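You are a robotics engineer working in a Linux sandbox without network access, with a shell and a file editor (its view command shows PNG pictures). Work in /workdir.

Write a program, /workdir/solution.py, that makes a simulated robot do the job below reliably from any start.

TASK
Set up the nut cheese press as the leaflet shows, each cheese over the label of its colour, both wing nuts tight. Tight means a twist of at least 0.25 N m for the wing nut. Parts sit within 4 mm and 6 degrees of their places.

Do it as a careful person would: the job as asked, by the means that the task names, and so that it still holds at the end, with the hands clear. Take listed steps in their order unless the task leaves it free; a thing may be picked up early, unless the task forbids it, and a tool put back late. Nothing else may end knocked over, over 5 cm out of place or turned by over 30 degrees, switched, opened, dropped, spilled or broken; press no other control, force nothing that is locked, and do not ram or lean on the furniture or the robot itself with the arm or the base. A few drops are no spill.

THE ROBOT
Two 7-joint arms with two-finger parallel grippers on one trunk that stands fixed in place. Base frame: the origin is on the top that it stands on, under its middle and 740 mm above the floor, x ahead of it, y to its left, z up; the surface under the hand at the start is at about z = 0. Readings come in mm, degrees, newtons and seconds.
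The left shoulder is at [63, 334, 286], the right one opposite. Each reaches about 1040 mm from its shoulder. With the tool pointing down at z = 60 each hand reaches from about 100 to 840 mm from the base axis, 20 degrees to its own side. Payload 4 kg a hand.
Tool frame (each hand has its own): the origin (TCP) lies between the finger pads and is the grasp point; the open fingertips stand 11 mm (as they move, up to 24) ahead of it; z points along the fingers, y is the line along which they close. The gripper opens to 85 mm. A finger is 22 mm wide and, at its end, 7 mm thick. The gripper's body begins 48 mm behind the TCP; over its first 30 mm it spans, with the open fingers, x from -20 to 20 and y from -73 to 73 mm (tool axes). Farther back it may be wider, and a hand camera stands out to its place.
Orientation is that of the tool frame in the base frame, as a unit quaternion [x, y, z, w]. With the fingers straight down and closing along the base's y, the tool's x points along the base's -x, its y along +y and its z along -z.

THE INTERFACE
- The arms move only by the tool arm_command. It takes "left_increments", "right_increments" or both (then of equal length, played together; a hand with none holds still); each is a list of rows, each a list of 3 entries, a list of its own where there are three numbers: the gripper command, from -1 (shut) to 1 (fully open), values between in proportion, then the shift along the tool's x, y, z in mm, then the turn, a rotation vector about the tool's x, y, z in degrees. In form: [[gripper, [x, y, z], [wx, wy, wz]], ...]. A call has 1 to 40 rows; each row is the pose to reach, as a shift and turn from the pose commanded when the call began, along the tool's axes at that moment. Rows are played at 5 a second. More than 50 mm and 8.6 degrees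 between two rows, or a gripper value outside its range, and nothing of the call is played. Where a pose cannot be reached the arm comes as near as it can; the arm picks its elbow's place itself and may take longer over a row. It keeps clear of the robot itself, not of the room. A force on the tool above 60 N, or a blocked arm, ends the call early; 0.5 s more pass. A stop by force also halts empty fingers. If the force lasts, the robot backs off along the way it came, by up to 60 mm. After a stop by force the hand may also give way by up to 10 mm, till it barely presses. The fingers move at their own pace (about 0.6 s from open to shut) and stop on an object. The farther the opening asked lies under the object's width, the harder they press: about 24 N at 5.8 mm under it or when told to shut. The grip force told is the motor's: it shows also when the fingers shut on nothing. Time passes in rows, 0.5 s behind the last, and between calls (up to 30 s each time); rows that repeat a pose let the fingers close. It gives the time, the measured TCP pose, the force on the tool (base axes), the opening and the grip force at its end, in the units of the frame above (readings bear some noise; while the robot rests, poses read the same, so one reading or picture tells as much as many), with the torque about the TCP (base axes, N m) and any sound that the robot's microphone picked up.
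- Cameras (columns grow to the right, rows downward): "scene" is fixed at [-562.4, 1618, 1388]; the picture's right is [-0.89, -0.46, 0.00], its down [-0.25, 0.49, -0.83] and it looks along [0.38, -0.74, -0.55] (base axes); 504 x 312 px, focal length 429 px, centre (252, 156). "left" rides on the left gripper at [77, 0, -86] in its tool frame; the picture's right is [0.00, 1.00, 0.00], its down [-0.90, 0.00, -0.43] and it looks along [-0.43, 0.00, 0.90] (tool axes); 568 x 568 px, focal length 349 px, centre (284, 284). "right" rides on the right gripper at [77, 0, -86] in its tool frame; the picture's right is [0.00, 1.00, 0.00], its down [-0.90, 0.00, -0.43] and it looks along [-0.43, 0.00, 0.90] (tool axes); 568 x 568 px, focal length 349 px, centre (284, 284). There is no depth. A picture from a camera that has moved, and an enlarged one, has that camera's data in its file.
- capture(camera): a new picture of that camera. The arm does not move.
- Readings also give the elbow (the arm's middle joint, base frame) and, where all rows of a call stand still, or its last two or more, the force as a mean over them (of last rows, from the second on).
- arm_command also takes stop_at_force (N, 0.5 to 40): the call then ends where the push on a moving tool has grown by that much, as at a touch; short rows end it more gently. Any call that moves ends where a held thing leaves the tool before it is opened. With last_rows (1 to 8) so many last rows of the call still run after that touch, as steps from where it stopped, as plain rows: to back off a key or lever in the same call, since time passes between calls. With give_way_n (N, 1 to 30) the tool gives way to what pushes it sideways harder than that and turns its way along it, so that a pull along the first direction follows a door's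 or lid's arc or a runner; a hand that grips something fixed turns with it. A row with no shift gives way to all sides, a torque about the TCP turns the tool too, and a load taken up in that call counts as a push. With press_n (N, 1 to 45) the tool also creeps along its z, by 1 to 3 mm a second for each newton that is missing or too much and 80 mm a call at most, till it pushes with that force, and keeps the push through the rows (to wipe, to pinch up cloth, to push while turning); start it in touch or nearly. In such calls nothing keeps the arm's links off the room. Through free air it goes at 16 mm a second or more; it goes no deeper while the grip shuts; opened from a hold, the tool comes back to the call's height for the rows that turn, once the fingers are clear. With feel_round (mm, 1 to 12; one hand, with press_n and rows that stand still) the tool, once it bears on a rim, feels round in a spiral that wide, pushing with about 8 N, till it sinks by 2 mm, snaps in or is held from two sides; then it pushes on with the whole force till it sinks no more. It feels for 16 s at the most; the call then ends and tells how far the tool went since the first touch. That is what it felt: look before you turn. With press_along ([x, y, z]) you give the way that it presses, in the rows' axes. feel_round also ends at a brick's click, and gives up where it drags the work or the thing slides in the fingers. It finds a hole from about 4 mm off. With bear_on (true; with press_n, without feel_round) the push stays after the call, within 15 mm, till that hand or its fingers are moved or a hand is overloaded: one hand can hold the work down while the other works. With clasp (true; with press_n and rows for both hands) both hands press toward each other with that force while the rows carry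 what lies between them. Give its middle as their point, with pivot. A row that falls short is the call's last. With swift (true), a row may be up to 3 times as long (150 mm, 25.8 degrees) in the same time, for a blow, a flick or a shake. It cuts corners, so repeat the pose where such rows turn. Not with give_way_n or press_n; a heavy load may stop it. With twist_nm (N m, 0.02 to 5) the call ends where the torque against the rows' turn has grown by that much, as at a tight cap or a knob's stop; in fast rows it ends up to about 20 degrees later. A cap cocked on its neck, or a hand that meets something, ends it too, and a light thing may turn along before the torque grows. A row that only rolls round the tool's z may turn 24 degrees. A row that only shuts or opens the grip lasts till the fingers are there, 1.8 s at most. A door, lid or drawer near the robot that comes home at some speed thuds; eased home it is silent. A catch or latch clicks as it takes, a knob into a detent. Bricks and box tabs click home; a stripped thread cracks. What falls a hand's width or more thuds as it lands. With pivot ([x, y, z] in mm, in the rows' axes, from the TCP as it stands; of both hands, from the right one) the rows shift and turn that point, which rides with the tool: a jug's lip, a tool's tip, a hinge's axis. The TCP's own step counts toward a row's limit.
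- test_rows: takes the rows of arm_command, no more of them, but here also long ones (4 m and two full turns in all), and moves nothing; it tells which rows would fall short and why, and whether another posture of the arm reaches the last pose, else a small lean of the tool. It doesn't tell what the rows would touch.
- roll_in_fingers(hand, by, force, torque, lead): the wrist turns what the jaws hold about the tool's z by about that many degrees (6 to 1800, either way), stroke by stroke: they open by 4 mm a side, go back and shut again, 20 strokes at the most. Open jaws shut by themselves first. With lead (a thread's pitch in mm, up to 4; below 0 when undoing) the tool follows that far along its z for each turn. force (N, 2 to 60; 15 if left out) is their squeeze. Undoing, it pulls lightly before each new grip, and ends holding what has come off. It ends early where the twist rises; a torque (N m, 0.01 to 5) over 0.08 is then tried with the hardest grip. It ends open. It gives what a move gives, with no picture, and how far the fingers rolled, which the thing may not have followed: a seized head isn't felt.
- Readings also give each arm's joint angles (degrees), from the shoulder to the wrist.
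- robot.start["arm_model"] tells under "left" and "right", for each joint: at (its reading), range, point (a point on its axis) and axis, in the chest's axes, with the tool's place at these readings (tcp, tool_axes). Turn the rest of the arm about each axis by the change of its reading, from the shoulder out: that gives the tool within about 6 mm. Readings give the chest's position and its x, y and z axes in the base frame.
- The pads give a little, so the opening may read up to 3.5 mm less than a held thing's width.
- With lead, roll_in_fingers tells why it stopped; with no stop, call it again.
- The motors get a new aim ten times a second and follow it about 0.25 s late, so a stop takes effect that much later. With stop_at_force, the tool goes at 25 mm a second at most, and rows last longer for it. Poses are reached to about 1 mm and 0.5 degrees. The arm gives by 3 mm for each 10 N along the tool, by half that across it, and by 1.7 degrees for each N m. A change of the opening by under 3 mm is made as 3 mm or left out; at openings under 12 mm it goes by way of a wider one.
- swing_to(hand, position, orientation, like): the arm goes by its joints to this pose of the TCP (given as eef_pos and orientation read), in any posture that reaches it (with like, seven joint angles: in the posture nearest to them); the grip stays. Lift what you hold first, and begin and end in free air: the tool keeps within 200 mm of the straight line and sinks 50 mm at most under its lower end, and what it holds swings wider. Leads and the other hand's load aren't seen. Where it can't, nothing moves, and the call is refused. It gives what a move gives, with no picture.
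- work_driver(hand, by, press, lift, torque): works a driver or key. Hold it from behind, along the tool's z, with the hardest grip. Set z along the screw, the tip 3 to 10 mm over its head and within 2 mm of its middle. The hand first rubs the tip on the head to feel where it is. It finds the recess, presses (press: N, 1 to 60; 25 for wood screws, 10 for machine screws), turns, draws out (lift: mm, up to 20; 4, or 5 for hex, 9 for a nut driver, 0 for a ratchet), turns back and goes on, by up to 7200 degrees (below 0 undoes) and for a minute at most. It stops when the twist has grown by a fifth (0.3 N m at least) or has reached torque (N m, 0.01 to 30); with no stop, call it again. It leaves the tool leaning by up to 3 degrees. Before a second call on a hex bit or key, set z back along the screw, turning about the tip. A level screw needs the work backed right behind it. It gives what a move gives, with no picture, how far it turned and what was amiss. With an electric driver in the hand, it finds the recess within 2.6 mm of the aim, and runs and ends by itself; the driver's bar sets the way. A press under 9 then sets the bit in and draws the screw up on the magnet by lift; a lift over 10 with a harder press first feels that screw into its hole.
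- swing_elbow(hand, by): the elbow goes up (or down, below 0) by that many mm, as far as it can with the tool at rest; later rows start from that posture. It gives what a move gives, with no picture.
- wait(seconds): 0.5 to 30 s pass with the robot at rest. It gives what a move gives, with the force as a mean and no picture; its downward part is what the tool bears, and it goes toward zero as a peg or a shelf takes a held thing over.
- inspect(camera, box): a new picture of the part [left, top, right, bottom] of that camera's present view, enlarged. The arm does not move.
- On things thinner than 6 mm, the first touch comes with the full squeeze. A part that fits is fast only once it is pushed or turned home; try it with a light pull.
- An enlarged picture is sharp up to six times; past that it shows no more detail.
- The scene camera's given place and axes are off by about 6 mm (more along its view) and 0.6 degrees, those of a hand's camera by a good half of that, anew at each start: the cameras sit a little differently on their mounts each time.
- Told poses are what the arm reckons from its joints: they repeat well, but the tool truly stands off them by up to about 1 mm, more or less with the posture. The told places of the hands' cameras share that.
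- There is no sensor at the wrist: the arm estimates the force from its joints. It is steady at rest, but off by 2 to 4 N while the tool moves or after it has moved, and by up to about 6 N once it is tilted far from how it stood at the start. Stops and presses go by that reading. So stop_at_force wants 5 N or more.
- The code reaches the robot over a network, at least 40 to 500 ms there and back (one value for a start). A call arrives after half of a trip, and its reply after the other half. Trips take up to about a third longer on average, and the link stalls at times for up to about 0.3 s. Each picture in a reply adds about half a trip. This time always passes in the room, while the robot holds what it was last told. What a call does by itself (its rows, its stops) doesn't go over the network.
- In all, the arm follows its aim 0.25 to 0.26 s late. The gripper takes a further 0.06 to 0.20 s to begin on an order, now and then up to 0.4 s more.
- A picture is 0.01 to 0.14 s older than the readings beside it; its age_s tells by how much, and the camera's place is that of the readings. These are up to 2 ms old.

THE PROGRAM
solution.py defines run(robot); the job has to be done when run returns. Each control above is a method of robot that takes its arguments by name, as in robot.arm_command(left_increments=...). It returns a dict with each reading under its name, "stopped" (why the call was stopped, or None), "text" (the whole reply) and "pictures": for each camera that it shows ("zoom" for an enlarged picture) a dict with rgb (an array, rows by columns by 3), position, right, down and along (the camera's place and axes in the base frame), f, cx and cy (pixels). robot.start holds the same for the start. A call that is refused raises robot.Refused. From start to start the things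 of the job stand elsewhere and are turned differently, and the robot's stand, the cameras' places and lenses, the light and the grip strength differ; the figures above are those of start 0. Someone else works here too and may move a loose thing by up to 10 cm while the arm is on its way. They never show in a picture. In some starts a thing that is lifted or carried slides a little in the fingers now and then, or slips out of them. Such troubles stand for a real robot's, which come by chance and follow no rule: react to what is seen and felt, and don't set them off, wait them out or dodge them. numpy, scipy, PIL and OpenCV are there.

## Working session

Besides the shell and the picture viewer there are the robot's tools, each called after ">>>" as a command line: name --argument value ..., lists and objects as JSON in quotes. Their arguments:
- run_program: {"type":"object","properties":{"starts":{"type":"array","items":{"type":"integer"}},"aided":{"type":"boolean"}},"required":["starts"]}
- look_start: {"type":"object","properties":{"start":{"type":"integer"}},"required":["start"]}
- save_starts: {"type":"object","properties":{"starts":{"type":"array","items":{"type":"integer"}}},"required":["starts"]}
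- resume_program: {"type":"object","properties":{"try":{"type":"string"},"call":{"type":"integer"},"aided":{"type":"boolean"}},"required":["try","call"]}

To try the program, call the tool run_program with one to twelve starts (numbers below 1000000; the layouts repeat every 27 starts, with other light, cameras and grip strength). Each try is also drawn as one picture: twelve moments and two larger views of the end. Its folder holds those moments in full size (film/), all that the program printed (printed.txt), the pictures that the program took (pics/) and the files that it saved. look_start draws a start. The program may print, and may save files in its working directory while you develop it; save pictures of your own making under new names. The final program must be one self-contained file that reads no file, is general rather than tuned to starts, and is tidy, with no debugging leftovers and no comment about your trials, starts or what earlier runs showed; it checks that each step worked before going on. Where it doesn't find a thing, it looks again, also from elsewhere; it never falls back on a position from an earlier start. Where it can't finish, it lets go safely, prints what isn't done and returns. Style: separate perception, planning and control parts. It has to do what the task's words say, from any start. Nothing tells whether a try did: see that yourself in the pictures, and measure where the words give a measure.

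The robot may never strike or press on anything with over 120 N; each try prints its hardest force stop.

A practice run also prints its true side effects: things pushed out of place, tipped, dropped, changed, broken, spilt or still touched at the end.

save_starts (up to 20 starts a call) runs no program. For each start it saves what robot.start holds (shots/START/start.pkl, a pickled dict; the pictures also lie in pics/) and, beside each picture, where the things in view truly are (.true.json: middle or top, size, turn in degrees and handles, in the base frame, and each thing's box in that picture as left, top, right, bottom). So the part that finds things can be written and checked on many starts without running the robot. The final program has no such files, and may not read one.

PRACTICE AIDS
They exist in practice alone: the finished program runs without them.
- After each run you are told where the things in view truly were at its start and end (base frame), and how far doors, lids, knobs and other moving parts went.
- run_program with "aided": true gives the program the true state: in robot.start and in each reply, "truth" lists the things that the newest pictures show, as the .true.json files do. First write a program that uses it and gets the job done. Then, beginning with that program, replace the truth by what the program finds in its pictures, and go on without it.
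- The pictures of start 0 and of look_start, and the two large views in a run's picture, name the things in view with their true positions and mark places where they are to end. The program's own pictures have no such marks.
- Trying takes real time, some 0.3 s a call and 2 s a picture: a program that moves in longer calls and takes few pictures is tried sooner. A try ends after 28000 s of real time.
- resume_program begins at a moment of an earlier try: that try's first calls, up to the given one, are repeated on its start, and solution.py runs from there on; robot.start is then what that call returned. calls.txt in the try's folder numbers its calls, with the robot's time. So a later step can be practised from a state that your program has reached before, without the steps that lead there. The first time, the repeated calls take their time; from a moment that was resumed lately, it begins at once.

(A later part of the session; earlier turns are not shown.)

>>> run_program --starts '[135,136,137,138,139,140,141,142,143,144,145,146]'

```text
start 135: the program ran to its end; ended at 742 s after 266 calls; force stops 0; side effects: none; picture: runs/042_start135/film.png
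truly, at the start (base frame, mm): press slab middle [382.0, -23.0, 78.0], turned -97.0 degrees; drip pan middle [451.0, 273.0, 13.0], turned -89.0 degrees; drain plate middle [359.0, 356.0, 11.0], turned -89.0 degrees; cheese mould middle [272.0, 355.0, 28.0], turned -89.0 degrees; paprika nut cheese middle [270.0, -320.0, 16.0], turned -90.0 degrees; press plunger middle [348.0, -235.0, 24.0], turned -90.0 degrees; drain plate middle [361.0, 271.0, 11.0], turned -89.0 degrees; cheese mould middle [274.0, 270.0, 28.0], turned -89.0 degrees; plain nut cheese middle [270.0, -405.0, 16.0], turned -90.0 degrees; press plunger middle [348.0, -320.0, 24.0], turned -90.0 degrees; drain plate middle [362.0, 186.0, 11.0], turned -89.0 degrees; cheese mould middle [275.0, 185.0, 28.0], turned -89.0 degrees; herb nut cheese middle [270.0, -235.0, 16.0], turned -90.0 degrees; press plunger middle [348.0, -405.0, 24.0], turned -90.0 degrees; press bar middle [536.0, -415.0, 14.0], turned 90.0 degrees; press spring middle [496.0, -100.0, 15.0], turned -166.0 degrees
truly, at the end (base frame, mm): press slab middle [382.0, -23.0, 78.0], turned -97.0 degrees; drip pan middle [383.0, -24.0, 28.0], turned -97.0 degrees; drain plate middle [392.0, 41.0, 30.0], turned -172.0 degrees; cheese mould middle [391.0, 41.0, 55.0], turned -111.0 degrees; press plunger middle [375.0, -89.0, 81.0], turned -94.0 degrees; drain plate middle [382.0, -24.0, 30.0], turned -96.0 degrees; cheese mould middle [382.0, -24.0, 55.0], turned -81.0 degrees; press plunger middle [382.0, -23.0, 81.0], turned -81.0 degrees; drain plate middle [374.0, -90.0, 30.0], turned -96.0 degrees; cheese mould middle [374.0, -89.0, 55.0], turned -96.0 degrees; press plunger middle [390.0, 42.0, 81.0], turned -95.0 degrees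; press bar middle [382.0, -23.0, 109.0], turned 83.0 degrees; press spring middle [368.0, -138.0, 133.0], turned 165.0 degrees; press spring middle [520.0, 111.0, 8.0], turned 180.0 degrees; wing nut middle [418.0, -338.0, 15.0], turned -90.0 degrees; wing nut middle [418.0, -412.0, 15.0], turned -90.0 degrees
Trying again: the fingers have no room at the spring
Trying again: the fingers have no room at the spring
Trying again: the fingers have no room at the spring
Trying again: the fingers have no room at the spring
Trying again: the fingers have no room at the spring
Trying again: the fingers have no room at the spring
Trying again: the fingers have no room at the spring
Trying again: the fingers have no room at the spring
Trying again: the fingers have no room at the spring
Not done, as the spring will not go into its place (parts not in place: spring, wing nut, wing nut; wing nuts not tight: 2)

start 136: the program ran to its end; ended at 973 s after 383 calls; force stops 0; side effects: none; picture: runs/042_start136/film.png
truly, at the start (base frame, mm): press slab middle [345.0, -20.0, 78.0], turned -90.0 degrees; drip pan middle [444.0, 309.0, 13.0], turned -85.0 degrees; drain plate middle [347.0, 386.0, 11.0], turned -85.0 degrees; cheese mould middle [260.0, 378.0, 28.0], turned -85.0 degrees; paprika nut cheese middle [270.0, -320.0, 16.0], turned -90.0 degrees; press plunger middle [348.0, -235.0, 24.0], turned -90.0 degrees; drain plate middle [354.0, 301.0, 11.0], turned -85.0 degrees; cheese mould middle [267.0, 294.0, 28.0], turned -85.0 degrees; plain nut cheese middle [270.0, -405.0, 16.0], turned -90.0 degrees; press plunger middle [348.0, -320.0, 24.0], turned -90.0 degrees; drain plate middle [361.0, 216.0, 11.0], turned -85.0 degrees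; cheese mould middle [274.0, 209.0, 28.0], turned -85.0 degrees; herb nut cheese middle [270.0, -235.0, 16.0], turned -90.0 degrees; press plunger middle [348.0, -405.0, 24.0], turned -90.0 degrees; press bar middle [480.0, -320.0, 24.0], turned -90.0 degrees; press spring middle [449.0, -111.0, 15.0], turned -116.0 degrees
truly, at the end (base frame, mm): press slab middle [344.0, -20.0, 78.0], turned -90.0 degrees; drip pan middle [344.0, -20.0, 28.0], turned -90.0 degrees; drain plate middle [344.0, 45.0, 30.0], turned -85.0 degrees; cheese mould middle [344.0, 46.0, 55.0], turned -119.0 degrees; press plunger middle [346.0, -85.0, 81.0], turned -90.0 degrees; drain plate middle [345.0, -20.0, 30.0], turned -99.0 degrees; cheese mould middle [345.0, -20.0, 55.0], turned -55.0 degrees; press plunger middle [344.0, -20.0, 81.0], turned -89.0 degrees; drain plate middle [346.0, -86.0, 30.0], turned -85.0 degrees; cheese mould middle [346.0, -86.0, 55.0], turned -85.0 degrees; press plunger middle [344.0, 47.0, 81.0], turned -90.0 degrees; press bar middle [345.0, -20.0, 109.0], turned -90.0 degrees; press spring middle [345.0, -136.0, 132.0], turned -124.0 degrees; wing nut middle [344.0, -136.0, 158.0], turned 124.0 degrees; cheese tray middle [370.0, -320.0, 8.0], turned -90.0 degrees; mould tray middle [359.0, 301.0, 7.0], turned -85.0 degrees
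Trying again: the cheese is not where it was
Trying again: stopped in row 5 (right hand): the held thing left the tool; the commanded pose is now the measured one
The press is set up, with both wing nuts tight.

start 137: the program ran to its end; ended at 881 s after 366 calls; force stops 0; side effects: none; picture: runs/042_start137/film.png
truly, at the start (base frame, mm): press slab middle [383.0, -27.0, 78.0], turned -84.0 degrees; drip pan middle [447.0, 284.0, 13.0], turned -90.0 degrees; drain plate middle [357.0, 369.0, 11.0], turned -90.0 degrees; cheese mould middle [270.0, 368.0, 28.0], turned -90.0 degrees; paprika nut cheese middle [270.0, -320.0, 16.0], turned -90.0 degrees; press plunger middle [348.0, -235.0, 24.0], turned -90.0 degrees; drain plate middle [357.0, 284.0, 11.0], turned -90.0 degrees; cheese mould middle [270.0, 283.0, 28.0], turned -90.0 degrees; plain nut cheese middle [270.0, -405.0, 16.0], turned -90.0 degrees; press plunger middle [348.0, -320.0, 24.0], turned -90.0 degrees; drain plate middle [357.0, 199.0, 11.0], turned -90.0 degrees; cheese mould middle [270.0, 198.0, 28.0], turned -90.0 degrees; herb nut cheese middle [270.0, -235.0, 16.0], turned -90.0 degrees; press plunger middle [348.0, -405.0, 24.0], turned -90.0 degrees; press bar middle [480.0, -320.0, 24.0], turned -90.0 degrees; press spring middle [418.0, -215.0, 19.0], turned -90.0 degrees
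truly, at the end (base frame, mm): press slab middle [383.0, -27.0, 78.0], turned -84.0 degrees; drip pan middle [384.0, -27.0, 28.0], turned -84.0 degrees; drain plate middle [377.0, 38.0, 30.0], turned -98.0 degrees; cheese mould middle [377.0, 39.0, 55.0], turned -114.0 degrees; drain plate middle [383.0, -26.0, 30.0], turned -83.0 degrees; cheese mould middle [384.0, -27.0, 55.0], turned -51.0 degrees; drain plate middle [392.0, -93.0, 30.0], turned 171.0 degrees; cheese mould middle [392.0, -93.0, 55.0], turned -10.0 degrees; press bar middle [383.0, -26.0, 109.0], turned -84.0 degrees; cheese tray middle [370.0, -320.0, 8.0], turned -90.0 degrees; mould tray middle [362.0, 284.0, 7.0], turned -90.0 degrees; kitchen roll middle [660.0, 370.0, 115.0], turned -120.0 degrees; lid middle [665.0, -490.0, 126.0], turned -105.0 degrees; stoneware jar middle [665.0, -490.0, 61.0], turned -105.0 degrees; napkin middle [386.0, -644.0, 19.0], its own corners [[339.0, -664.0, 1.0], [288.0, -597.0, 1.0], [383.0, -563.0, 1.0], [473.0, -733.0, 1.0]], 26% lying open; lid middle [665.0, -630.0, 143.0], turned -112.0 degrees
The press is set up, with both wing nuts tight.

start 138: the program ran to its end; ended at 899 s after 369 calls; force stops 0; side effects: none; picture: runs/042_start138/film.png
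truly, at the start (base frame, mm): press slab middle [345.0, -20.0, 78.0], turned -90.0 degrees; drip pan middle [455.0, 280.0, 13.0], turned -90.0 degrees; drain plate middle [365.0, 365.0, 11.0], turned -90.0 degrees; cheese mould middle [278.0, 365.0, 28.0], turned -90.0 degrees; paprika nut cheese middle [266.0, -332.0, 16.0], turned -92.0 degrees; press plunger middle [347.0, -249.0, 24.0], turned -92.0 degrees; drain plate middle [365.0, 280.0, 11.0], turned -90.0 degrees; cheese mould middle [278.0, 280.0, 28.0], turned -90.0 degrees; plain nut cheese middle [264.0, -417.0, 16.0], turned -92.0 degrees; press plunger middle [344.0, -334.0, 24.0], turned -92.0 degrees; drain plate middle [365.0, 195.0, 11.0], turned -90.0 degrees; cheese mould middle [278.0, 195.0, 28.0], turned -90.0 degrees; herb nut cheese middle [269.0, -247.0, 16.0], turned -92.0 degrees; press plunger middle [342.0, -419.0, 24.0], turned -92.0 degrees; press bar middle [483.0, -410.0, 24.0], turned 101.0 degrees; press spring middle [474.0, -81.0, 15.0], turned -143.0 degrees
truly, at the end (base frame, mm): press slab middle [345.0, -20.0, 78.0], turned -90.0 degrees; drip pan middle [344.0, -19.0, 28.0], turned -90.0 degrees; drain plate middle [345.0, 46.0, 30.0], turned -90.0 degrees; cheese mould middle [345.0, 46.0, 55.0], turned -105.0 degrees; press plunger middle [345.0, -87.0, 81.0], turned -93.0 degrees; drain plate middle [345.0, -20.0, 30.0], turned -90.0 degrees; cheese mould middle [345.0, -20.0, 55.0], turned -120.0 degrees; press plunger middle [345.0, -19.0, 81.0], turned -93.0 degrees; drain plate middle [344.0, -86.0, 30.0], turned 75.0 degrees; cheese mould middle [345.0, -86.0, 55.0], turned -75.0 degrees; press plunger middle [345.0, 46.0, 81.0], turned -92.0 degrees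; press bar middle [345.0, -20.0, 109.0], turned 90.0 degrees; wing nut middle [344.0, -136.0, 158.0], turned 122.0 degrees; wing nut middle [345.0, 96.0, 157.0], turned -41.0 degrees; cheese tray middle [366.0, -335.0, 8.0], turned -92.0 degrees; mould tray middle [370.0, 280.0, 7.0], turned -90.0 degrees
The press is set up, with both wing nuts tight.

start 139: the program ran to its end; ended at 967 s after 407 calls; force stops 0; side effects: none; picture: runs/042_start139/film.png
truly, at the start (base frame, mm): press slab middle [345.0, -20.0, 78.0], turned -90.0 degrees; drip pan middle [442.0, 282.0, 13.0], turned -93.0 degrees; drain plate middle [357.0, 371.0, 11.0], turned -93.0 degrees; cheese mould middle [270.0, 376.0, 28.0], turned -93.0 degrees; paprika nut cheese middle [269.0, -321.0, 16.0], turned -91.0 degrees; press plunger middle [348.0, -237.0, 24.0], turned -91.0 degrees; drain plate middle [353.0, 287.0, 11.0], turned -93.0 degrees; cheese mould middle [266.0, 291.0, 28.0], turned -93.0 degrees; plain nut cheese middle [268.0, -406.0, 16.0], turned -91.0 degrees; press plunger middle [347.0, -322.0, 24.0], turned -91.0 degrees; drain plate middle [348.0, 202.0, 11.0], turned -93.0 degrees; cheese mould middle [261.0, 206.0, 28.0], turned -93.0 degrees; herb nut cheese middle [270.0, -236.0, 16.0], turned -91.0 degrees; press plunger middle [346.0, -407.0, 24.0], turned -91.0 degrees; press bar middle [507.0, -454.0, 21.0], turned -110.0 degrees; press spring middle [492.0, -77.0, 15.0], turned 27.0 degrees
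truly, at the end (base frame, mm): press slab middle [345.0, -20.0, 78.0], turned -90.0 degrees; drip pan middle [345.0, -20.0, 28.0], turned -90.0 degrees; drain plate middle [345.0, 45.0, 30.0], turned 177.0 degrees; cheese mould middle [345.0, 46.0, 55.0], turned -107.0 degrees; drain plate middle [345.0, -20.0, 30.0], turned -108.0 degrees; cheese mould middle [346.0, -20.0, 55.0], turned -63.0 degrees; drain plate middle [346.0, -86.0, 30.0], turned -108.0 degrees; cheese mould middle [346.0, -86.0, 55.0], turned -18.0 degrees; press bar middle [345.0, -19.0, 109.0], turned 90.0 degrees; cheese tray middle [369.0, -323.0, 8.0], turned -91.0 degrees; mould tray middle [358.0, 286.0, 7.0], turned -93.0 degrees; kitchen roll middle [660.0, 370.0, 115.0], turned -120.0 degrees; lid middle [665.0, -490.0, 126.0], turned -105.0 degrees; stoneware jar middle [665.0, -490.0, 61.0], turned -105.0 degrees; napkin middle [386.0, -644.0, 19.0], its own corners [[339.0, -664.0, 1.0], [288.0, -597.0, 1.0], [383.0, -563.0, 1.0], [474.0, -733.0, 1.0]], 26% lying open; lid middle [665.0, -630.0, 143.0], turned -112.0 degrees
Trying again: the bar does not go on
The press is set up, with both wing nuts tight.

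start 140: the program ran to its end; ended at 962 s after 372 calls; force stops 0; side effects: none; picture: runs/042_start140/film.png
truly, at the start (base frame, mm): press slab middle [352.0, -22.0, 78.0], turned -92.0 degrees; drip pan middle [432.0, 289.0, 13.0], turned -87.0 degrees; drain plate middle [338.0, 369.0, 11.0], turned -87.0 degrees; cheese mould middle [251.0, 364.0, 28.0], turned -87.0 degrees; paprika nut cheese middle [265.0, -328.0, 16.0], turned -92.0 degrees; press plunger middle [346.0, -247.0, 24.0], turned -92.0 degrees; drain plate middle [342.0, 284.0, 11.0], turned -87.0 degrees; cheese mould middle [256.0, 279.0, 28.0], turned -87.0 degrees; plain nut cheese middle [261.0, -413.0, 16.0], turned -92.0 degrees; press plunger middle [343.0, -332.0, 24.0], turned -92.0 degrees; drain plate middle [347.0, 199.0, 11.0], turned -87.0 degrees; cheese mould middle [260.0, 194.0, 28.0], turned -87.0 degrees; herb nut cheese middle [268.0, -243.0, 16.0], turned -92.0 degrees; press plunger middle [339.0, -416.0, 24.0], turned -92.0 degrees; press bar middle [475.0, -337.0, 24.0], turned -92.0 degrees; press spring middle [456.0, -78.0, 15.0], turned -168.0 degrees
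truly, at the end (base frame, mm): press slab middle [352.0, -22.0, 78.0], turned -93.0 degrees; drip pan middle [351.0, -23.0, 28.0], turned -93.0 degrees; drain plate middle [355.0, 43.0, 30.0], turned -81.0 degrees; cheese mould middle [355.0, 43.0, 55.0], turned -149.0 degrees; press plunger middle [351.0, -89.0, 81.0], turned -93.0 degrees; drain plate middle [351.0, -22.0, 30.0], turned -74.0 degrees; cheese mould middle [352.0, -22.0, 55.0], turned -104.0 degrees; press plunger middle [352.0, -22.0, 81.0], turned -93.0 degrees; drain plate middle [349.0, -89.0, 30.0], turned -179.0 degrees; cheese mould middle [350.0, -89.0, 55.0], turned -75.0 degrees; press plunger middle [355.0, 44.0, 81.0], turned -93.0 degrees; press bar middle [352.0, -22.0, 109.0], turned -93.0 degrees; wing nut middle [346.0, -138.0, 158.0], turned 112.0 degrees; wing nut middle [357.0, 94.0, 157.0], turned -35.0 degrees; cheese tray middle [365.0, -332.0, 8.0], turned -92.0 degrees; mould tray middle [347.0, 284.0, 7.0], turned -87.0 degrees
Trying again: the fingers missed the drain plate
The press is set up, with both wing nuts tight.

start 141: the program ran to its end; ended at 841 s after 378 calls; force stops 0; side effects: none; picture: runs/042_start141/film.png
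truly, at the start (base frame, mm): press slab middle [361.0, -18.0, 78.0], turned -94.0 degrees; drip pan middle [449.0, 299.0, 13.0], turned -93.0 degrees; drain plate middle [363.0, 389.0, 11.0], turned -93.0 degrees; cheese mould middle [276.0, 393.0, 28.0], turned -93.0 degrees; paprika nut cheese middle [270.0, -320.0, 16.0], turned -90.0 degrees; press plunger middle [348.0, -235.0, 24.0], turned -90.0 degrees; drain plate middle [359.0, 304.0, 11.0], turned -93.0 degrees; cheese mould middle [272.0, 308.0, 28.0], turned -93.0 degrees; plain nut cheese middle [270.0, -405.0, 16.0], turned -90.0 degrees; press plunger middle [348.0, -320.0, 24.0], turned -90.0 degrees; drain plate middle [355.0, 219.0, 11.0], turned -93.0 degrees; cheese mould middle [268.0, 224.0, 28.0], turned -93.0 degrees; herb nut cheese middle [270.0, -235.0, 16.0], turned -90.0 degrees; press plunger middle [348.0, -405.0, 24.0], turned -90.0 degrees; press bar middle [459.0, -353.0, 24.0], turned -90.0 degrees; press spring middle [479.0, 115.0, 15.0], turned 166.0 degrees
truly, at the end (base frame, mm): press slab middle [360.0, -17.0, 78.0], turned -94.0 degrees; drip pan middle [361.0, -18.0, 28.0], turned -94.0 degrees; drain plate middle [365.0, 47.0, 30.0], turned 174.0 degrees; cheese mould middle [366.0, 48.0, 55.0], turned -157.0 degrees; drain plate middle [361.0, -17.0, 30.0], turned -81.0 degrees; cheese mould middle [361.0, -18.0, 55.0], turned -98.0 degrees; press plunger middle [362.0, -18.0, 81.0], turned -92.0 degrees; drain plate middle [357.0, -84.0, 30.0], turned -52.0 degrees; cheese mould middle [356.0, -83.0, 55.0], turned -96.0 degrees; press plunger middle [365.0, 48.0, 81.0], turned -92.0 degrees; press bar middle [361.0, -17.0, 109.0], turned -94.0 degrees;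 press spring middle [369.0, 98.0, 131.0], turned -171.0 degrees; cheese tray middle [370.0, -320.0, 8.0], turned -90.0 degrees; mould tray middle [364.0, 304.0, 7.0], turned -93.0 degrees; kitchen roll middle [660.0, 370.0, 115.0], turned -120.0 degrees; lid middle [665.0, -490.0, 126.0], turned -105.0 degrees
Trying again: the fingers met something at the drip pan
The press is set up, with both wing nuts tight.

start 142: the program ran to its end; ended at 811 s after 362 calls; force stops 0; side effects: none; picture: runs/042_start142/film.png
truly, at the start (base frame, mm): press slab middle [345.0, -20.0, 78.0], turned -90.0 degrees; drip pan middle [445.0, 294.0, 13.0], turned -87.0 degrees; drain plate middle [351.0, 374.0, 11.0], turned -87.0 degrees; cheese mould middle [264.0, 369.0, 28.0], turned -87.0 degrees; paprika nut cheese middle [270.0, -320.0, 16.0], turned -90.0 degrees; press plunger middle [348.0, -235.0, 24.0], turned -90.0 degrees; drain plate middle [355.0, 289.0, 11.0], turned -87.0 degrees; cheese mould middle [268.0, 284.0, 28.0], turned -87.0 degrees; plain nut cheese middle [270.0, -405.0, 16.0], turned -90.0 degrees; press plunger middle [348.0, -320.0, 24.0], turned -90.0 degrees; drain plate middle [360.0, 204.0, 11.0], turned -87.0 degrees; cheese mould middle [273.0, 199.0, 28.0], turned -87.0 degrees; herb nut cheese middle [270.0, -235.0, 16.0], turned -90.0 degrees; press plunger middle [348.0, -405.0, 24.0], turned -90.0 degrees; press bar middle [480.0, -320.0, 24.0], turned -90.0 degrees; press spring middle [500.0, -108.0, 15.0], turned 31.0 degrees
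truly, at the end (base frame, mm): press slab middle [344.0, -20.0, 78.0], turned -90.0 degrees; drip pan middle [344.0, -21.0, 28.0], turned -90.0 degrees; drain plate middle [345.0, 45.0, 30.0], turned 108.0 degrees; cheese mould middle [345.0, 46.0, 55.0], turned -117.0 degrees; press plunger middle [345.0, -85.0, 81.0], turned -89.0 degrees; drain plate middle [344.0, -20.0, 30.0], turned -88.0 degrees; cheese mould middle [344.0, -19.0, 55.0], turned -87.0 degrees; press plunger middle [344.0, -18.0, 81.0], turned -88.0 degrees; drain plate middle [345.0, -86.0, 30.0], turned -85.0 degrees; cheese mould middle [345.0, -85.0, 55.0], turned -87.0 degrees; press bar middle [345.0, -19.0, 109.0], turned -90.0 degrees; wing nut middle [345.0, 96.0, 157.0], turned 5.0 degrees; cheese tray middle [370.0, -320.0, 8.0], turned -90.0 degrees; mould tray middle [360.0, 289.0, 7.0], turned -87.0 degrees; kitchen roll middle [660.0, 370.0, 115.0], turned -120.0 degrees; lid middle [665.0, -490.0, 126.0], turned -105.0 degrees
The press is set up, with both wing nuts tight.

start 143: the program ran to its end; ended at 934 s after 370 calls; force stops 0; side effects: none; picture: runs/042_start143/film.png
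truly, at the start (base frame, mm): press slab middle [345.0, -20.0, 78.0], turned -90.0 degrees; drip pan middle [449.0, 288.0, 13.0], turned -87.0 degrees; drain plate middle [355.0, 369.0, 11.0], turned -87.0 degrees; cheese mould middle [268.0, 365.0, 28.0], turned -87.0 degrees; paprika nut cheese middle [265.0, -322.0, 16.0], turned -90.0 degrees; press plunger middle [343.0, -237.0, 24.0], turned -90.0 degrees; drain plate middle [359.0, 284.0, 11.0], turned -87.0 degrees; cheese mould middle [272.0, 280.0, 28.0], turned -87.0 degrees; plain nut cheese middle [266.0, -407.0, 16.0], turned -90.0 degrees; press plunger middle [343.0, -322.0, 24.0], turned -90.0 degrees; drain plate middle [363.0, 199.0, 11.0], turned -87.0 degrees; cheese mould middle [276.0, 195.0, 28.0], turned -87.0 degrees; herb nut cheese middle [265.0, -237.0, 16.0], turned -90.0 degrees; press plunger middle [344.0, -407.0, 24.0], turned -90.0 degrees; press bar middle [475.0, -321.0, 24.0], turned -90.0 degrees; press spring middle [477.0, -57.0, 15.0], turned 39.0 degrees
truly, at the end (base frame, mm): press slab middle [343.0, -20.0, 78.0], turned -90.0 degrees; drip pan middle [344.0, -19.0, 28.0], turned -90.0 degrees; drain plate middle [344.0, 46.0, 30.0], turned -87.0 degrees; cheese mould middle [344.0, 45.0, 55.0], turned -118.0 degrees; press plunger middle [344.0, -86.0, 81.0], turned -88.0 degrees; drain plate middle [344.0, -20.0, 30.0], turned -87.0 degrees; cheese mould middle [344.0, -20.0, 55.0], turned -73.0 degrees; drain plate middle [344.0, -86.0, 30.0], turned -102.0 degrees; cheese mould middle [344.0, -85.0, 55.0], turned -88.0 degrees; press plunger middle [344.0, 46.0, 81.0], turned -87.0 degrees; press bar middle [344.0, -20.0, 109.0], turned -90.0 degrees;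 wing nut middle [343.0, 96.0, 157.0], turned -33.0 degrees; cheese tray middle [365.0, -322.0, 8.0], turned -90.0 degrees; mould tray middle [364.0, 284.0, 7.0], turned -87.0 degrees; kitchen roll middle [660.0, 370.0, 115.0], turned -120.0 degrees; lid middle [665.0, -490.0, 126.0], turned -105.0 degrees
The press is set up, with both wing nuts tight.

start 144: the program ran to its end; ended at 846 s after 384 calls; force stops 0; side effects: none; picture: runs/042_start144/film.png
truly, at the start (base frame, mm): press slab middle [349.0, -15.0, 78.0], turned -90.0 degrees; drip pan middle [433.0, 274.0, 13.0], turned -89.0 degrees; drain plate middle [342.0, 358.0, 11.0], turned -89.0 degrees; cheese mould middle [255.0, 357.0, 28.0], turned -89.0 degrees; paprika nut cheese middle [268.0, -325.0, 16.0], turned -89.0 degrees; press plunger middle [344.0, -238.0, 24.0], turned -89.0 degrees; drain plate middle [343.0, 273.0, 11.0], turned -89.0 degrees; cheese mould middle [256.0, 272.0, 28.0], turned -89.0 degrees; plain nut cheese middle [270.0, -409.0, 16.0], turned -89.0 degrees; press plunger middle [346.0, -323.0, 24.0], turned -89.0 degrees; drain plate middle [344.0, 188.0, 11.0], turned -89.0 degrees; cheese mould middle [257.0, 187.0, 28.0], turned -89.0 degrees; herb nut cheese middle [266.0, -240.0, 16.0], turned -89.0 degrees; press plunger middle [348.0, -408.0, 24.0], turned -89.0 degrees; press bar middle [507.0, -379.0, 24.0], turned 69.0 degrees; press spring middle [485.0, -59.0, 15.0], turned -44.0 degrees
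truly, at the end (base frame, mm): press slab middle [349.0, -15.0, 78.0], turned -90.0 degrees; drip pan middle [349.0, -16.0, 28.0], turned -90.0 degrees; drain plate middle [349.0, 50.0, 30.0], turned -89.0 degrees; cheese mould middle [349.0, 51.0, 55.0], turned -134.0 degrees; press plunger middle [351.0, -80.0, 81.0], turned -91.0 degrees; drain plate middle [350.0, -16.0, 30.0], turned -104.0 degrees; cheese mould middle [350.0, -16.0, 55.0], turned -150.0 degrees; press plunger middle [351.0, -15.0, 81.0], turned -91.0 degrees; drain plate middle [349.0, -81.0, 30.0], turned -103.0 degrees; cheese mould middle [350.0, -81.0, 55.0], turned -87.0 degrees; press plunger middle [350.0, 51.0, 81.0], turned -92.0 degrees; press bar middle [349.0, -16.0, 109.0], turned 90.0 degrees; wing nut middle [349.0, -131.0, 158.0], turned -60.0 degrees; wing nut middle [349.0, 101.0, 157.0], turned -33.0 degrees; cheese tray middle [368.0, -322.0, 8.0], turned -89.0 degrees; mould tray middle [348.0, 273.0, 7.0], turned -89.0 degrees
Trying again: the mould is not where it was
The press is set up, with both wing nuts tight.

start 145: the program ran to its end; ended at 850 s after 378 calls; force stops 0; side effects: none; picture: runs/042_start145/film.png
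truly, at the start (base frame, mm): press slab middle [373.0, -34.0, 78.0], turned -89.0 degrees; drip pan middle [454.0, 305.0, 13.0], turned -89.0 degrees; drain plate middle [362.0, 389.0, 11.0], turned -89.0 degrees; cheese mould middle [275.0, 387.0, 28.0], turned -89.0 degrees; paprika nut cheese middle [270.0, -320.0, 16.0], turned -90.0 degrees; press plunger middle [348.0, -235.0, 24.0], turned -90.0 degrees; drain plate middle [364.0, 304.0, 11.0], turned -89.0 degrees; cheese mould middle [277.0, 302.0, 28.0], turned -89.0 degrees; press plunger middle [348.0, -320.0, 24.0], turned -90.0 degrees; drain plate middle [365.0, 219.0, 11.0], turned -89.0 degrees; cheese mould middle [278.0, 217.0, 28.0], turned -89.0 degrees; herb nut cheese middle [270.0, -235.0, 16.0], turned -90.0 degrees; press plunger middle [348.0, -405.0, 24.0], turned -90.0 degrees; press bar middle [480.0, -320.0, 24.0], turned -90.0 degrees; press spring middle [490.0, 38.0, 15.0], turned -109.0 degrees; press spring middle [418.0, -270.0, 19.0], turned -90.0 degrees
truly, at the end (base frame, mm): press slab middle [373.0, -34.0, 78.0], turned -89.0 degrees; drip pan middle [374.0, -35.0, 28.0], turned -89.0 degrees; drain plate middle [373.0, 30.0, 30.0], turned -179.0 degrees; cheese mould middle [374.0, 31.0, 55.0], turned -148.0 degrees; press plunger middle [376.0, -101.0, 81.0], turned -105.0 degrees; drain plate middle [374.0, -35.0, 30.0], turned -103.0 degrees; cheese mould middle [375.0, -36.0, 55.0], turned -74.0 degrees; press plunger middle [375.0, -35.0, 81.0], turned -91.0 degrees; drain plate middle [375.0, -101.0, 30.0], turned -103.0 degrees; cheese mould middle [376.0, -102.0, 55.0], turned -13.0 degrees; press plunger middle [374.0, 31.0, 81.0], turned -91.0 degrees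; press bar middle [374.0, -34.0, 109.0], turned -89.0 degrees; press spring middle [373.0, 82.0, 131.0], turned -83.0 degrees; cheese tray middle [370.0, -320.0, 8.0], turned -90.0 degrees; mould tray middle [369.0, 304.0, 7.0], turned -89.0 degrees; kitchen roll middle [660.0, 370.0, 115.0], turned -120.0 degrees
The press is set up, with both wing nuts tight.

start 146: the program ran to its end; ended at 813 s after 366 calls; force stops 0; side effects: none; picture: runs/042_start146/film.png
truly, at the start (base frame, mm): press slab middle [347.0, -20.0, 78.0], turned -91.0 degrees; drip pan middle [436.0, 292.0, 13.0], turned -92.0 degrees; drain plate middle [349.0, 380.0, 11.0], turned -92.0 degrees; cheese mould middle [262.0, 382.0, 28.0], turned -92.0 degrees; paprika nut cheese middle [270.0, -320.0, 16.0], turned -90.0 degrees; press plunger middle [348.0, -235.0, 24.0], turned -90.0 degrees; drain plate middle [346.0, 295.0, 11.0], turned -92.0 degrees; cheese mould middle [259.0, 297.0, 28.0], turned -92.0 degrees; press plunger middle [348.0, -320.0, 24.0], turned -90.0 degrees; drain plate middle [344.0, 210.0, 11.0], turned -92.0 degrees; cheese mould middle [257.0, 212.0, 28.0], turned -92.0 degrees; herb nut cheese middle [270.0, -235.0, 16.0], turned -90.0 degrees; press plunger middle [348.0, -405.0, 24.0], turned -90.0 degrees; press bar middle [517.0, -382.0, 22.0], turned 73.0 degrees; press spring middle [445.0, 38.0, 15.0], turned -23.0 degrees; press spring middle [418.0, -270.0, 19.0], turned -90.0 degrees
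truly, at the end (base frame, mm): press slab middle [347.0, -20.0, 78.0], turned -91.0 degrees; drip pan middle [347.0, -21.0, 28.0], turned -91.0 degrees; drain plate middle [349.0, 45.0, 30.0], turned -78.0 degrees; cheese mould middle [349.0, 46.0, 55.0], turned -123.0 degrees; press plunger middle [347.0, -86.0, 81.0], turned -89.0 degrees; drain plate middle [347.0, -21.0, 30.0], turned -93.0 degrees; cheese mould middle [348.0, -20.0, 55.0], turned -63.0 degrees; press plunger middle [348.0, -21.0, 81.0], turned -89.0 degrees; drain plate middle [346.0, -87.0, 30.0], turned -93.0 degrees; cheese mould middle [346.0, -86.0, 55.0], turned -78.0 degrees; press plunger middle [349.0, 47.0, 81.0], turned -88.0 degrees; press bar middle [347.0, -20.0, 109.0], turned 89.0 degrees; press spring middle [349.0, 96.0, 131.0], turned 7.0 degrees; wing nut middle [345.0, -136.0, 158.0], turned -58.0 degrees; wing nut middle [348.0, 96.0, 157.0], turned -34.0 degrees; cheese tray middle [370.0, -320.0, 8.0], turned -90.0 degrees
The press is set up, with both wing nuts tight.
```

```bash
cd /workdir; grep -v "peak\| find \|[0-9] fallen " runs/042_start135/log.txt | sed -n '/===== spring/,$p' | cut -c1-190 | awk '!/grasp spring inf/ || c++<14' | head -90
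```

```text
#188 ===== spring
#188 grasp spring 59.20 [495.85 -99.88  30.96 225.    -0.     0.  ]
#189    r t=389.6 n=9 [ 496.4 -100.1   90.6  224.9   -0.     0.1] e [ 0.55 -0.22 -0.36] [-0.   0.1 -0.1] w 30.40 0.10 F [ 1.3 -0.4  1.9] Tz -0.09 sw 20 q7 40 
#190 elbow 3.64
#191 follow spring 0.73 [495.52 -98.49   0.  ] [-0.32  1.4   0.  ]  0.00
#192    r t=392.7 n=1 [495.7 -98.3  56.7 224.9   0.1   0. ] e [ 0.23 -0.23 -0.32] [ 0.1  0.  -0. ] w 30.40 0.10 F [ 0.3 -0.5  1.3] Tz -0.09 sw 4 q7 23 
#193    r t=394.7 n=6 [495.5 -98.4  30.7 225.    0.1   0. ] e [ 0.21 -0.15 -0.58] [0.1 0.  0.1] w 30.40 0.10 F [-0.3  1.1  1.6] Tz -0.05 sw 3 q7 24 stop_at_force
#194    r t=395.8 n=1 [495.6 -98.4  31.  225.    0.1   0. ] e [ 0.31 -0.15 -0.28] [0.1 0.  0.1] w 15.80 9.90 F [-0.2  1.1  1.6] Tz -0.04 sw 3 q7 24 
#195    r t=399.6 n=11 [ 359.7 -150.7  211.6  187.8    0.2   -0.1] e [-0.3  -0.16  0.13] [ 0.1 -0.1  0.3] w 15.80 9.20 F [0.1 0.2 0.4] Tz -0.02 sw 3 q7 -18 
#196 held spring 0.60 [-0.5  -0.1   1.71] [-0.27  0.27  0.  ] 
#196 rod 0.59 [ 2.12 -0.08  0.  ] [ 368.37 -137.64    0.  ]
#197    r t=401.9 n=1 [ 369.9 -137.3  204.7  187.8    0.1    0.2] e [ 0.54  0.28 -0.39] [-0.   0.3  0.3] w 15.80 9.30 F [-0.8 -1.2 -1.9] Tz -0.13 sw 4 q7 -18 
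#198    r t=402.8 n=1 [ 368.8 -138.   193.6  187.7    0.1    0.2] e [ 0.1  -0.06  0.  ] [-0.   0.3  0.2] w 15.80 9.30 F [ 0.7 -0.2 -0.2] Tz -0.09 sw 4 q7 -18 
#198 entry [  0.44   0.34 -43.89] -59.64
#199    r t=404.8 n=10 [ 368.8 -137.7  174.6  187.7    0.1    0.1] e [-0.34 -0.1  26.89] [-0.   0.2  0.2] w 15.50 9.10 F [-2.5 -1.3 -1.4] Tz -0.14 sw 4 q7 -17 stop_at_force stopped in row 6 
#199 seat spring [  0.38   0.03 -26.89] [-2.5 -1.3 -1.4]
#200 held spring 0.62 [-0.52  0.05 -1.69] [-5.61  5.61  0.01] 
#201    r t=407.9 n=6 [ 370.3 -137.3  145.9  187.3    0.1    0.4] e [-1.67 -0.12  0.03] [-0.   0.4 -0.2] w 15.50 9.10 F [-3.5 -0.4  1.6] Tz -0.08 sw 5 q7 -16 stop_at_force
#201 seat spring [ 1.45  0.01 -0.05] [-3.5 -0.4  1.6]
#202    r t=409.5 n=4 [ 371.7 -137.   201.4  187.5    0.2   -0.2] e [-0.27  0.18  0.53] [ 0.1 -0.2 -0.1] w 26.40 0.00 F [-1.6  1.5  0.8] Tz -0.18 sw 4 q7 -18 
#203 check spring 0.65 [ 0.06 -0.03  0.03] 0.93 
#203 ===== spring
#203 grasp spring 57.79 [ 418.   -269.6    34.96  195.     -0.      0.  ]
#204    r t=413.8 n=8 [ 417.5 -270.5   94.6  194.9    0.1   -0.1] e [-0.5  -0.9  -0.36] [ 0.1 -0.1 -0.1] w 30.40 0.10 F [0.8 0.4 0.9] Tz -0.15 sw 7 q7 20 
#205 follow spring 0.70 [ 418.15 -269.29    4.  ] [0.15 0.31 0.  ]  0.00
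#206    r t=415.2 n=1 [ 418.1 -269.1   61.3  194.9    0.1   -0.1] e [-0.55 -0.71 -0.02] [ 0.1 -0.1 -0.1] w 30.40 0.10 F [-0.3  0.8  1.8] Tz -0.12 sw 7 q7 22 
#207    r t=417.1 n=6 [ 418.9 -268.7   34.8  194.9    0.1   -0.1] e [ 0.2  -0.12 -0.18] [ 0.1 -0.1 -0.1] w 30.40 0.10 F [-1.   0.8  1.2] Tz -0.02 sw 6 q7 23 stop_at_force
#208    r t=418.4 n=1 [ 418.9 -268.6   34.9  194.9    0.1   -0.2] e [ 0.2  -0.02 -0.08] [ 0.1 -0.2 -0.1] w 15.50 8.10 F [-1.   0.8  1.3] Tz -0.03 sw 6 q7 23 
#209    r t=424.5 n=18 [391.2  79.7 211.3 188.    0.2  -0.2] e [-0.01 -0.04 -0.05] [0.1 0.  0.1] w 15.50 7.90 F [ 1.3 -2.8 -0.7] Tz -0.09 sw 13 q7 -32 
#210 held spring 0.54 [-1.38 -0.26  5.67] [-3.15 11.81  0.02] 
#210 rod 0.56 [1.29 0.14 0.  ] [397.9   92.79   0.  ]
#211    r t=427.6 n=5 [387.2  79.2 215.2 187.6   1.8 -12.1] e [-0.37  0.2   0.09] [0.1 0.3 0. ] w 15.50 7.90 F [ 0.5 -0.3 -1.3] Tz -0.12 sw 13 q7 -41 
#212 held spring 0.56 [-0.24  0.09 -0.13] [ 0.19 -0.7  -0.  ] 
#212 rod 0.52 [-0.49 -0.2   0.  ] [397.41  92.59   0.  ]
#213    r t=429.6 n=1 [396.3  91.  208.8 187.5   1.7 -12.1] e [ 0.73 -0.8  -0.1 ] [ 0.   0.3 -0.1] w 15.50 7.70 F [-0.2 -0.5 -0.7] Tz -0.15 sw 14 q7 -40 
#214    r t=430.5 n=1 [394.1  92.9 196.1 187.6   1.7 -12.3] e [-0.35  0.03 -0.98] [ 0.  0. -0.] w 15.50 8.20 F [ 0.1  0.3 -1.8] Tz -0.24 sw 14 q7 -41 
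#214 entry [  0.94  -0.84 -42.63] -89.88
#215    r t=432.2 n=9 [395.8  92.6 183.3 187.5   1.7 -12.3] e [ 0.4   0.57 30.85] [ 0.   0.  -0.1] w 15.50 8.20 F [-0.8 -0.8 -1.1] Tz -0.16 sw 15 q7 -40 stop_at_force stopped in row 5 (right
#215 seat spring [ -0.76  -0.54 -31.83] [-0.8 -0.8 -1.1]
#216 held spring 0.44 [ 0.23 -0.73 -1.27] [-0.47 14.48  0.22] 
#217    r t=437.9 n=7 [398.8  90.3 174.5 187.5   2.  -12.5] e [ 0.48 -0.14 24.73] [ 0.3 -0.2 -0.1] w 15.50 7.70 F [ 0.7 -1.7 -2.8] Tz -0.23 sw 14 q7 -39 stop_at_force stopped in row 4 (right
#217 seat spring [ -0.2    0.57 -24.73] [ 0.7 -1.7 -2.8]
#218    r t=440.1 n=4 [397.9  90.6 230.5 187.7   1.8 -12.4] e [-0.42  0.16  1.  ] [-0.  -0.1  0.1] w 26.40 0.00 F [-0.6  1.9 -1.7] Tz -0.21 sw 14 q7 -40  heard: thud
#219 check spring 0.10 [-0.3   4.6   0.83] 0.44 
#220    r t=442.8 n=5 [426.   91.3 201.4 180.    0.2  -0. ] e [ 0.06 -0.3   0.22] [ 0.2 -0.   0. ] w 84.80 0.10 F [-1.7 -0.4 -1.1] Tz -0.17 sw 15 q7 -37 
#222    r t=447.1 n=16 [388.4 113.1 201.4 299.9   0.1  -0.2] e [-0.04 -0.15  0.22] [ 0.1 -0.2 -0.1] w 84.80 0.00 F [ 1.6  0.8 -0.3] Tz -0.17 sw -4 q7 64 
#223 check spring 0.07 [-0.02  4.03  3.06] 0.71 
#223 sought spring 0.51 [520.29 111.19   5.22] 84.74 
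#223 grasp spring inf False
#223 grasp spring inf False
#223 grasp  inf False
#223 grasp  inf False
#223 grasp  inf False
#223 grasp  inf False
#223 grasp  inf False
#223 grasp  31.21 [438.76 207.11  35.69 327.61   3.46 -23.01]
#223 grasp  16.70 [433.07 208.    30.2  180.     0.   -45.  ]
#223 grasp  19.80 [440.45 202.49  32.3  210.    13.5  -23.38]
#223 grasp  inf False
#223 grasp  19.80 [450.   196.98  32.3  270.    27.     0.  ]
#223 grasp  18.23 [456.6  196.57  30.42 120.    31.18  18.  ]
#223 grasp  19.80 [459.55 202.49  32.3  330.    13.5   23.38]
#223 grasp  inf False
#223 grasp  inf False
#223 grasp  24.75 [489.71  70.43  26.83 240.   -15.59   9.  ]
#223 grasp  39.80 [486.    75.02  28.3  270.   -27.     0.  ]
#223 grasp  30.95 [486.89  75.24  31.69 302.39 -23.01   3.46]
#223 grasp  36.41 [481.16  74.18  31.69 332.39 -21.66  -8.51]
#223 grasp  inf False
#223 grasp  inf False
#223 grasp  37.15 [486.89  52.76  31.69  57.61  23.01   3.46]
#223 grasp  24.80 [486.    52.98  28.3  270.    27.     0.  ]
#223 grasp  23.47 [491.51  54.45  28.3  300.    23.38  13.5 ]
#223 grasp  inf False
#223 grasp  21.60 [385.43 208.    30.83 180.    -0.    18.  ]
#223 grasp  30.11 [389.24 207.11  35.69 212.39   3.46  23.01]
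#223 grasp spring inf False
#223 grasp spring inf False
#223 MISHAP the fingers have no room at the spring
#224    r t=479.3 n=6 [508.1 132.4 152.1 299.7   0.1  -0.1] e [ 0.31 -0.44  0.36] [ 0.1 -0.1 -0.3] w 84.80 0.10 F [-0.6  1.7 -0.1] Tz -0.28 sw -6 q7 72 
#226    r t=484.1 n=18 [545.7 110.5 165.8 179.9   0.2   0.2] e [ 0.41 -0.69 -0.23] [ 0.2  0.2 -0.1] w 84.80 0.00 F [-1.9 -0.1 -0.9] Tz -0.12 sw 14 q7 -35 
#227 sought spring 0.54 [518.92 112.28   6.49] 100.04 
#227 grasp spring inf False
#227 grasp spring inf False
#227 grasp  inf False
#227 grasp  inf False
#227 grasp  inf False
#227 grasp  inf False
#227 grasp  inf False
#227 grasp  31.21 [438.76 207.11  35.69 327.61   3.46 -23.01]
```

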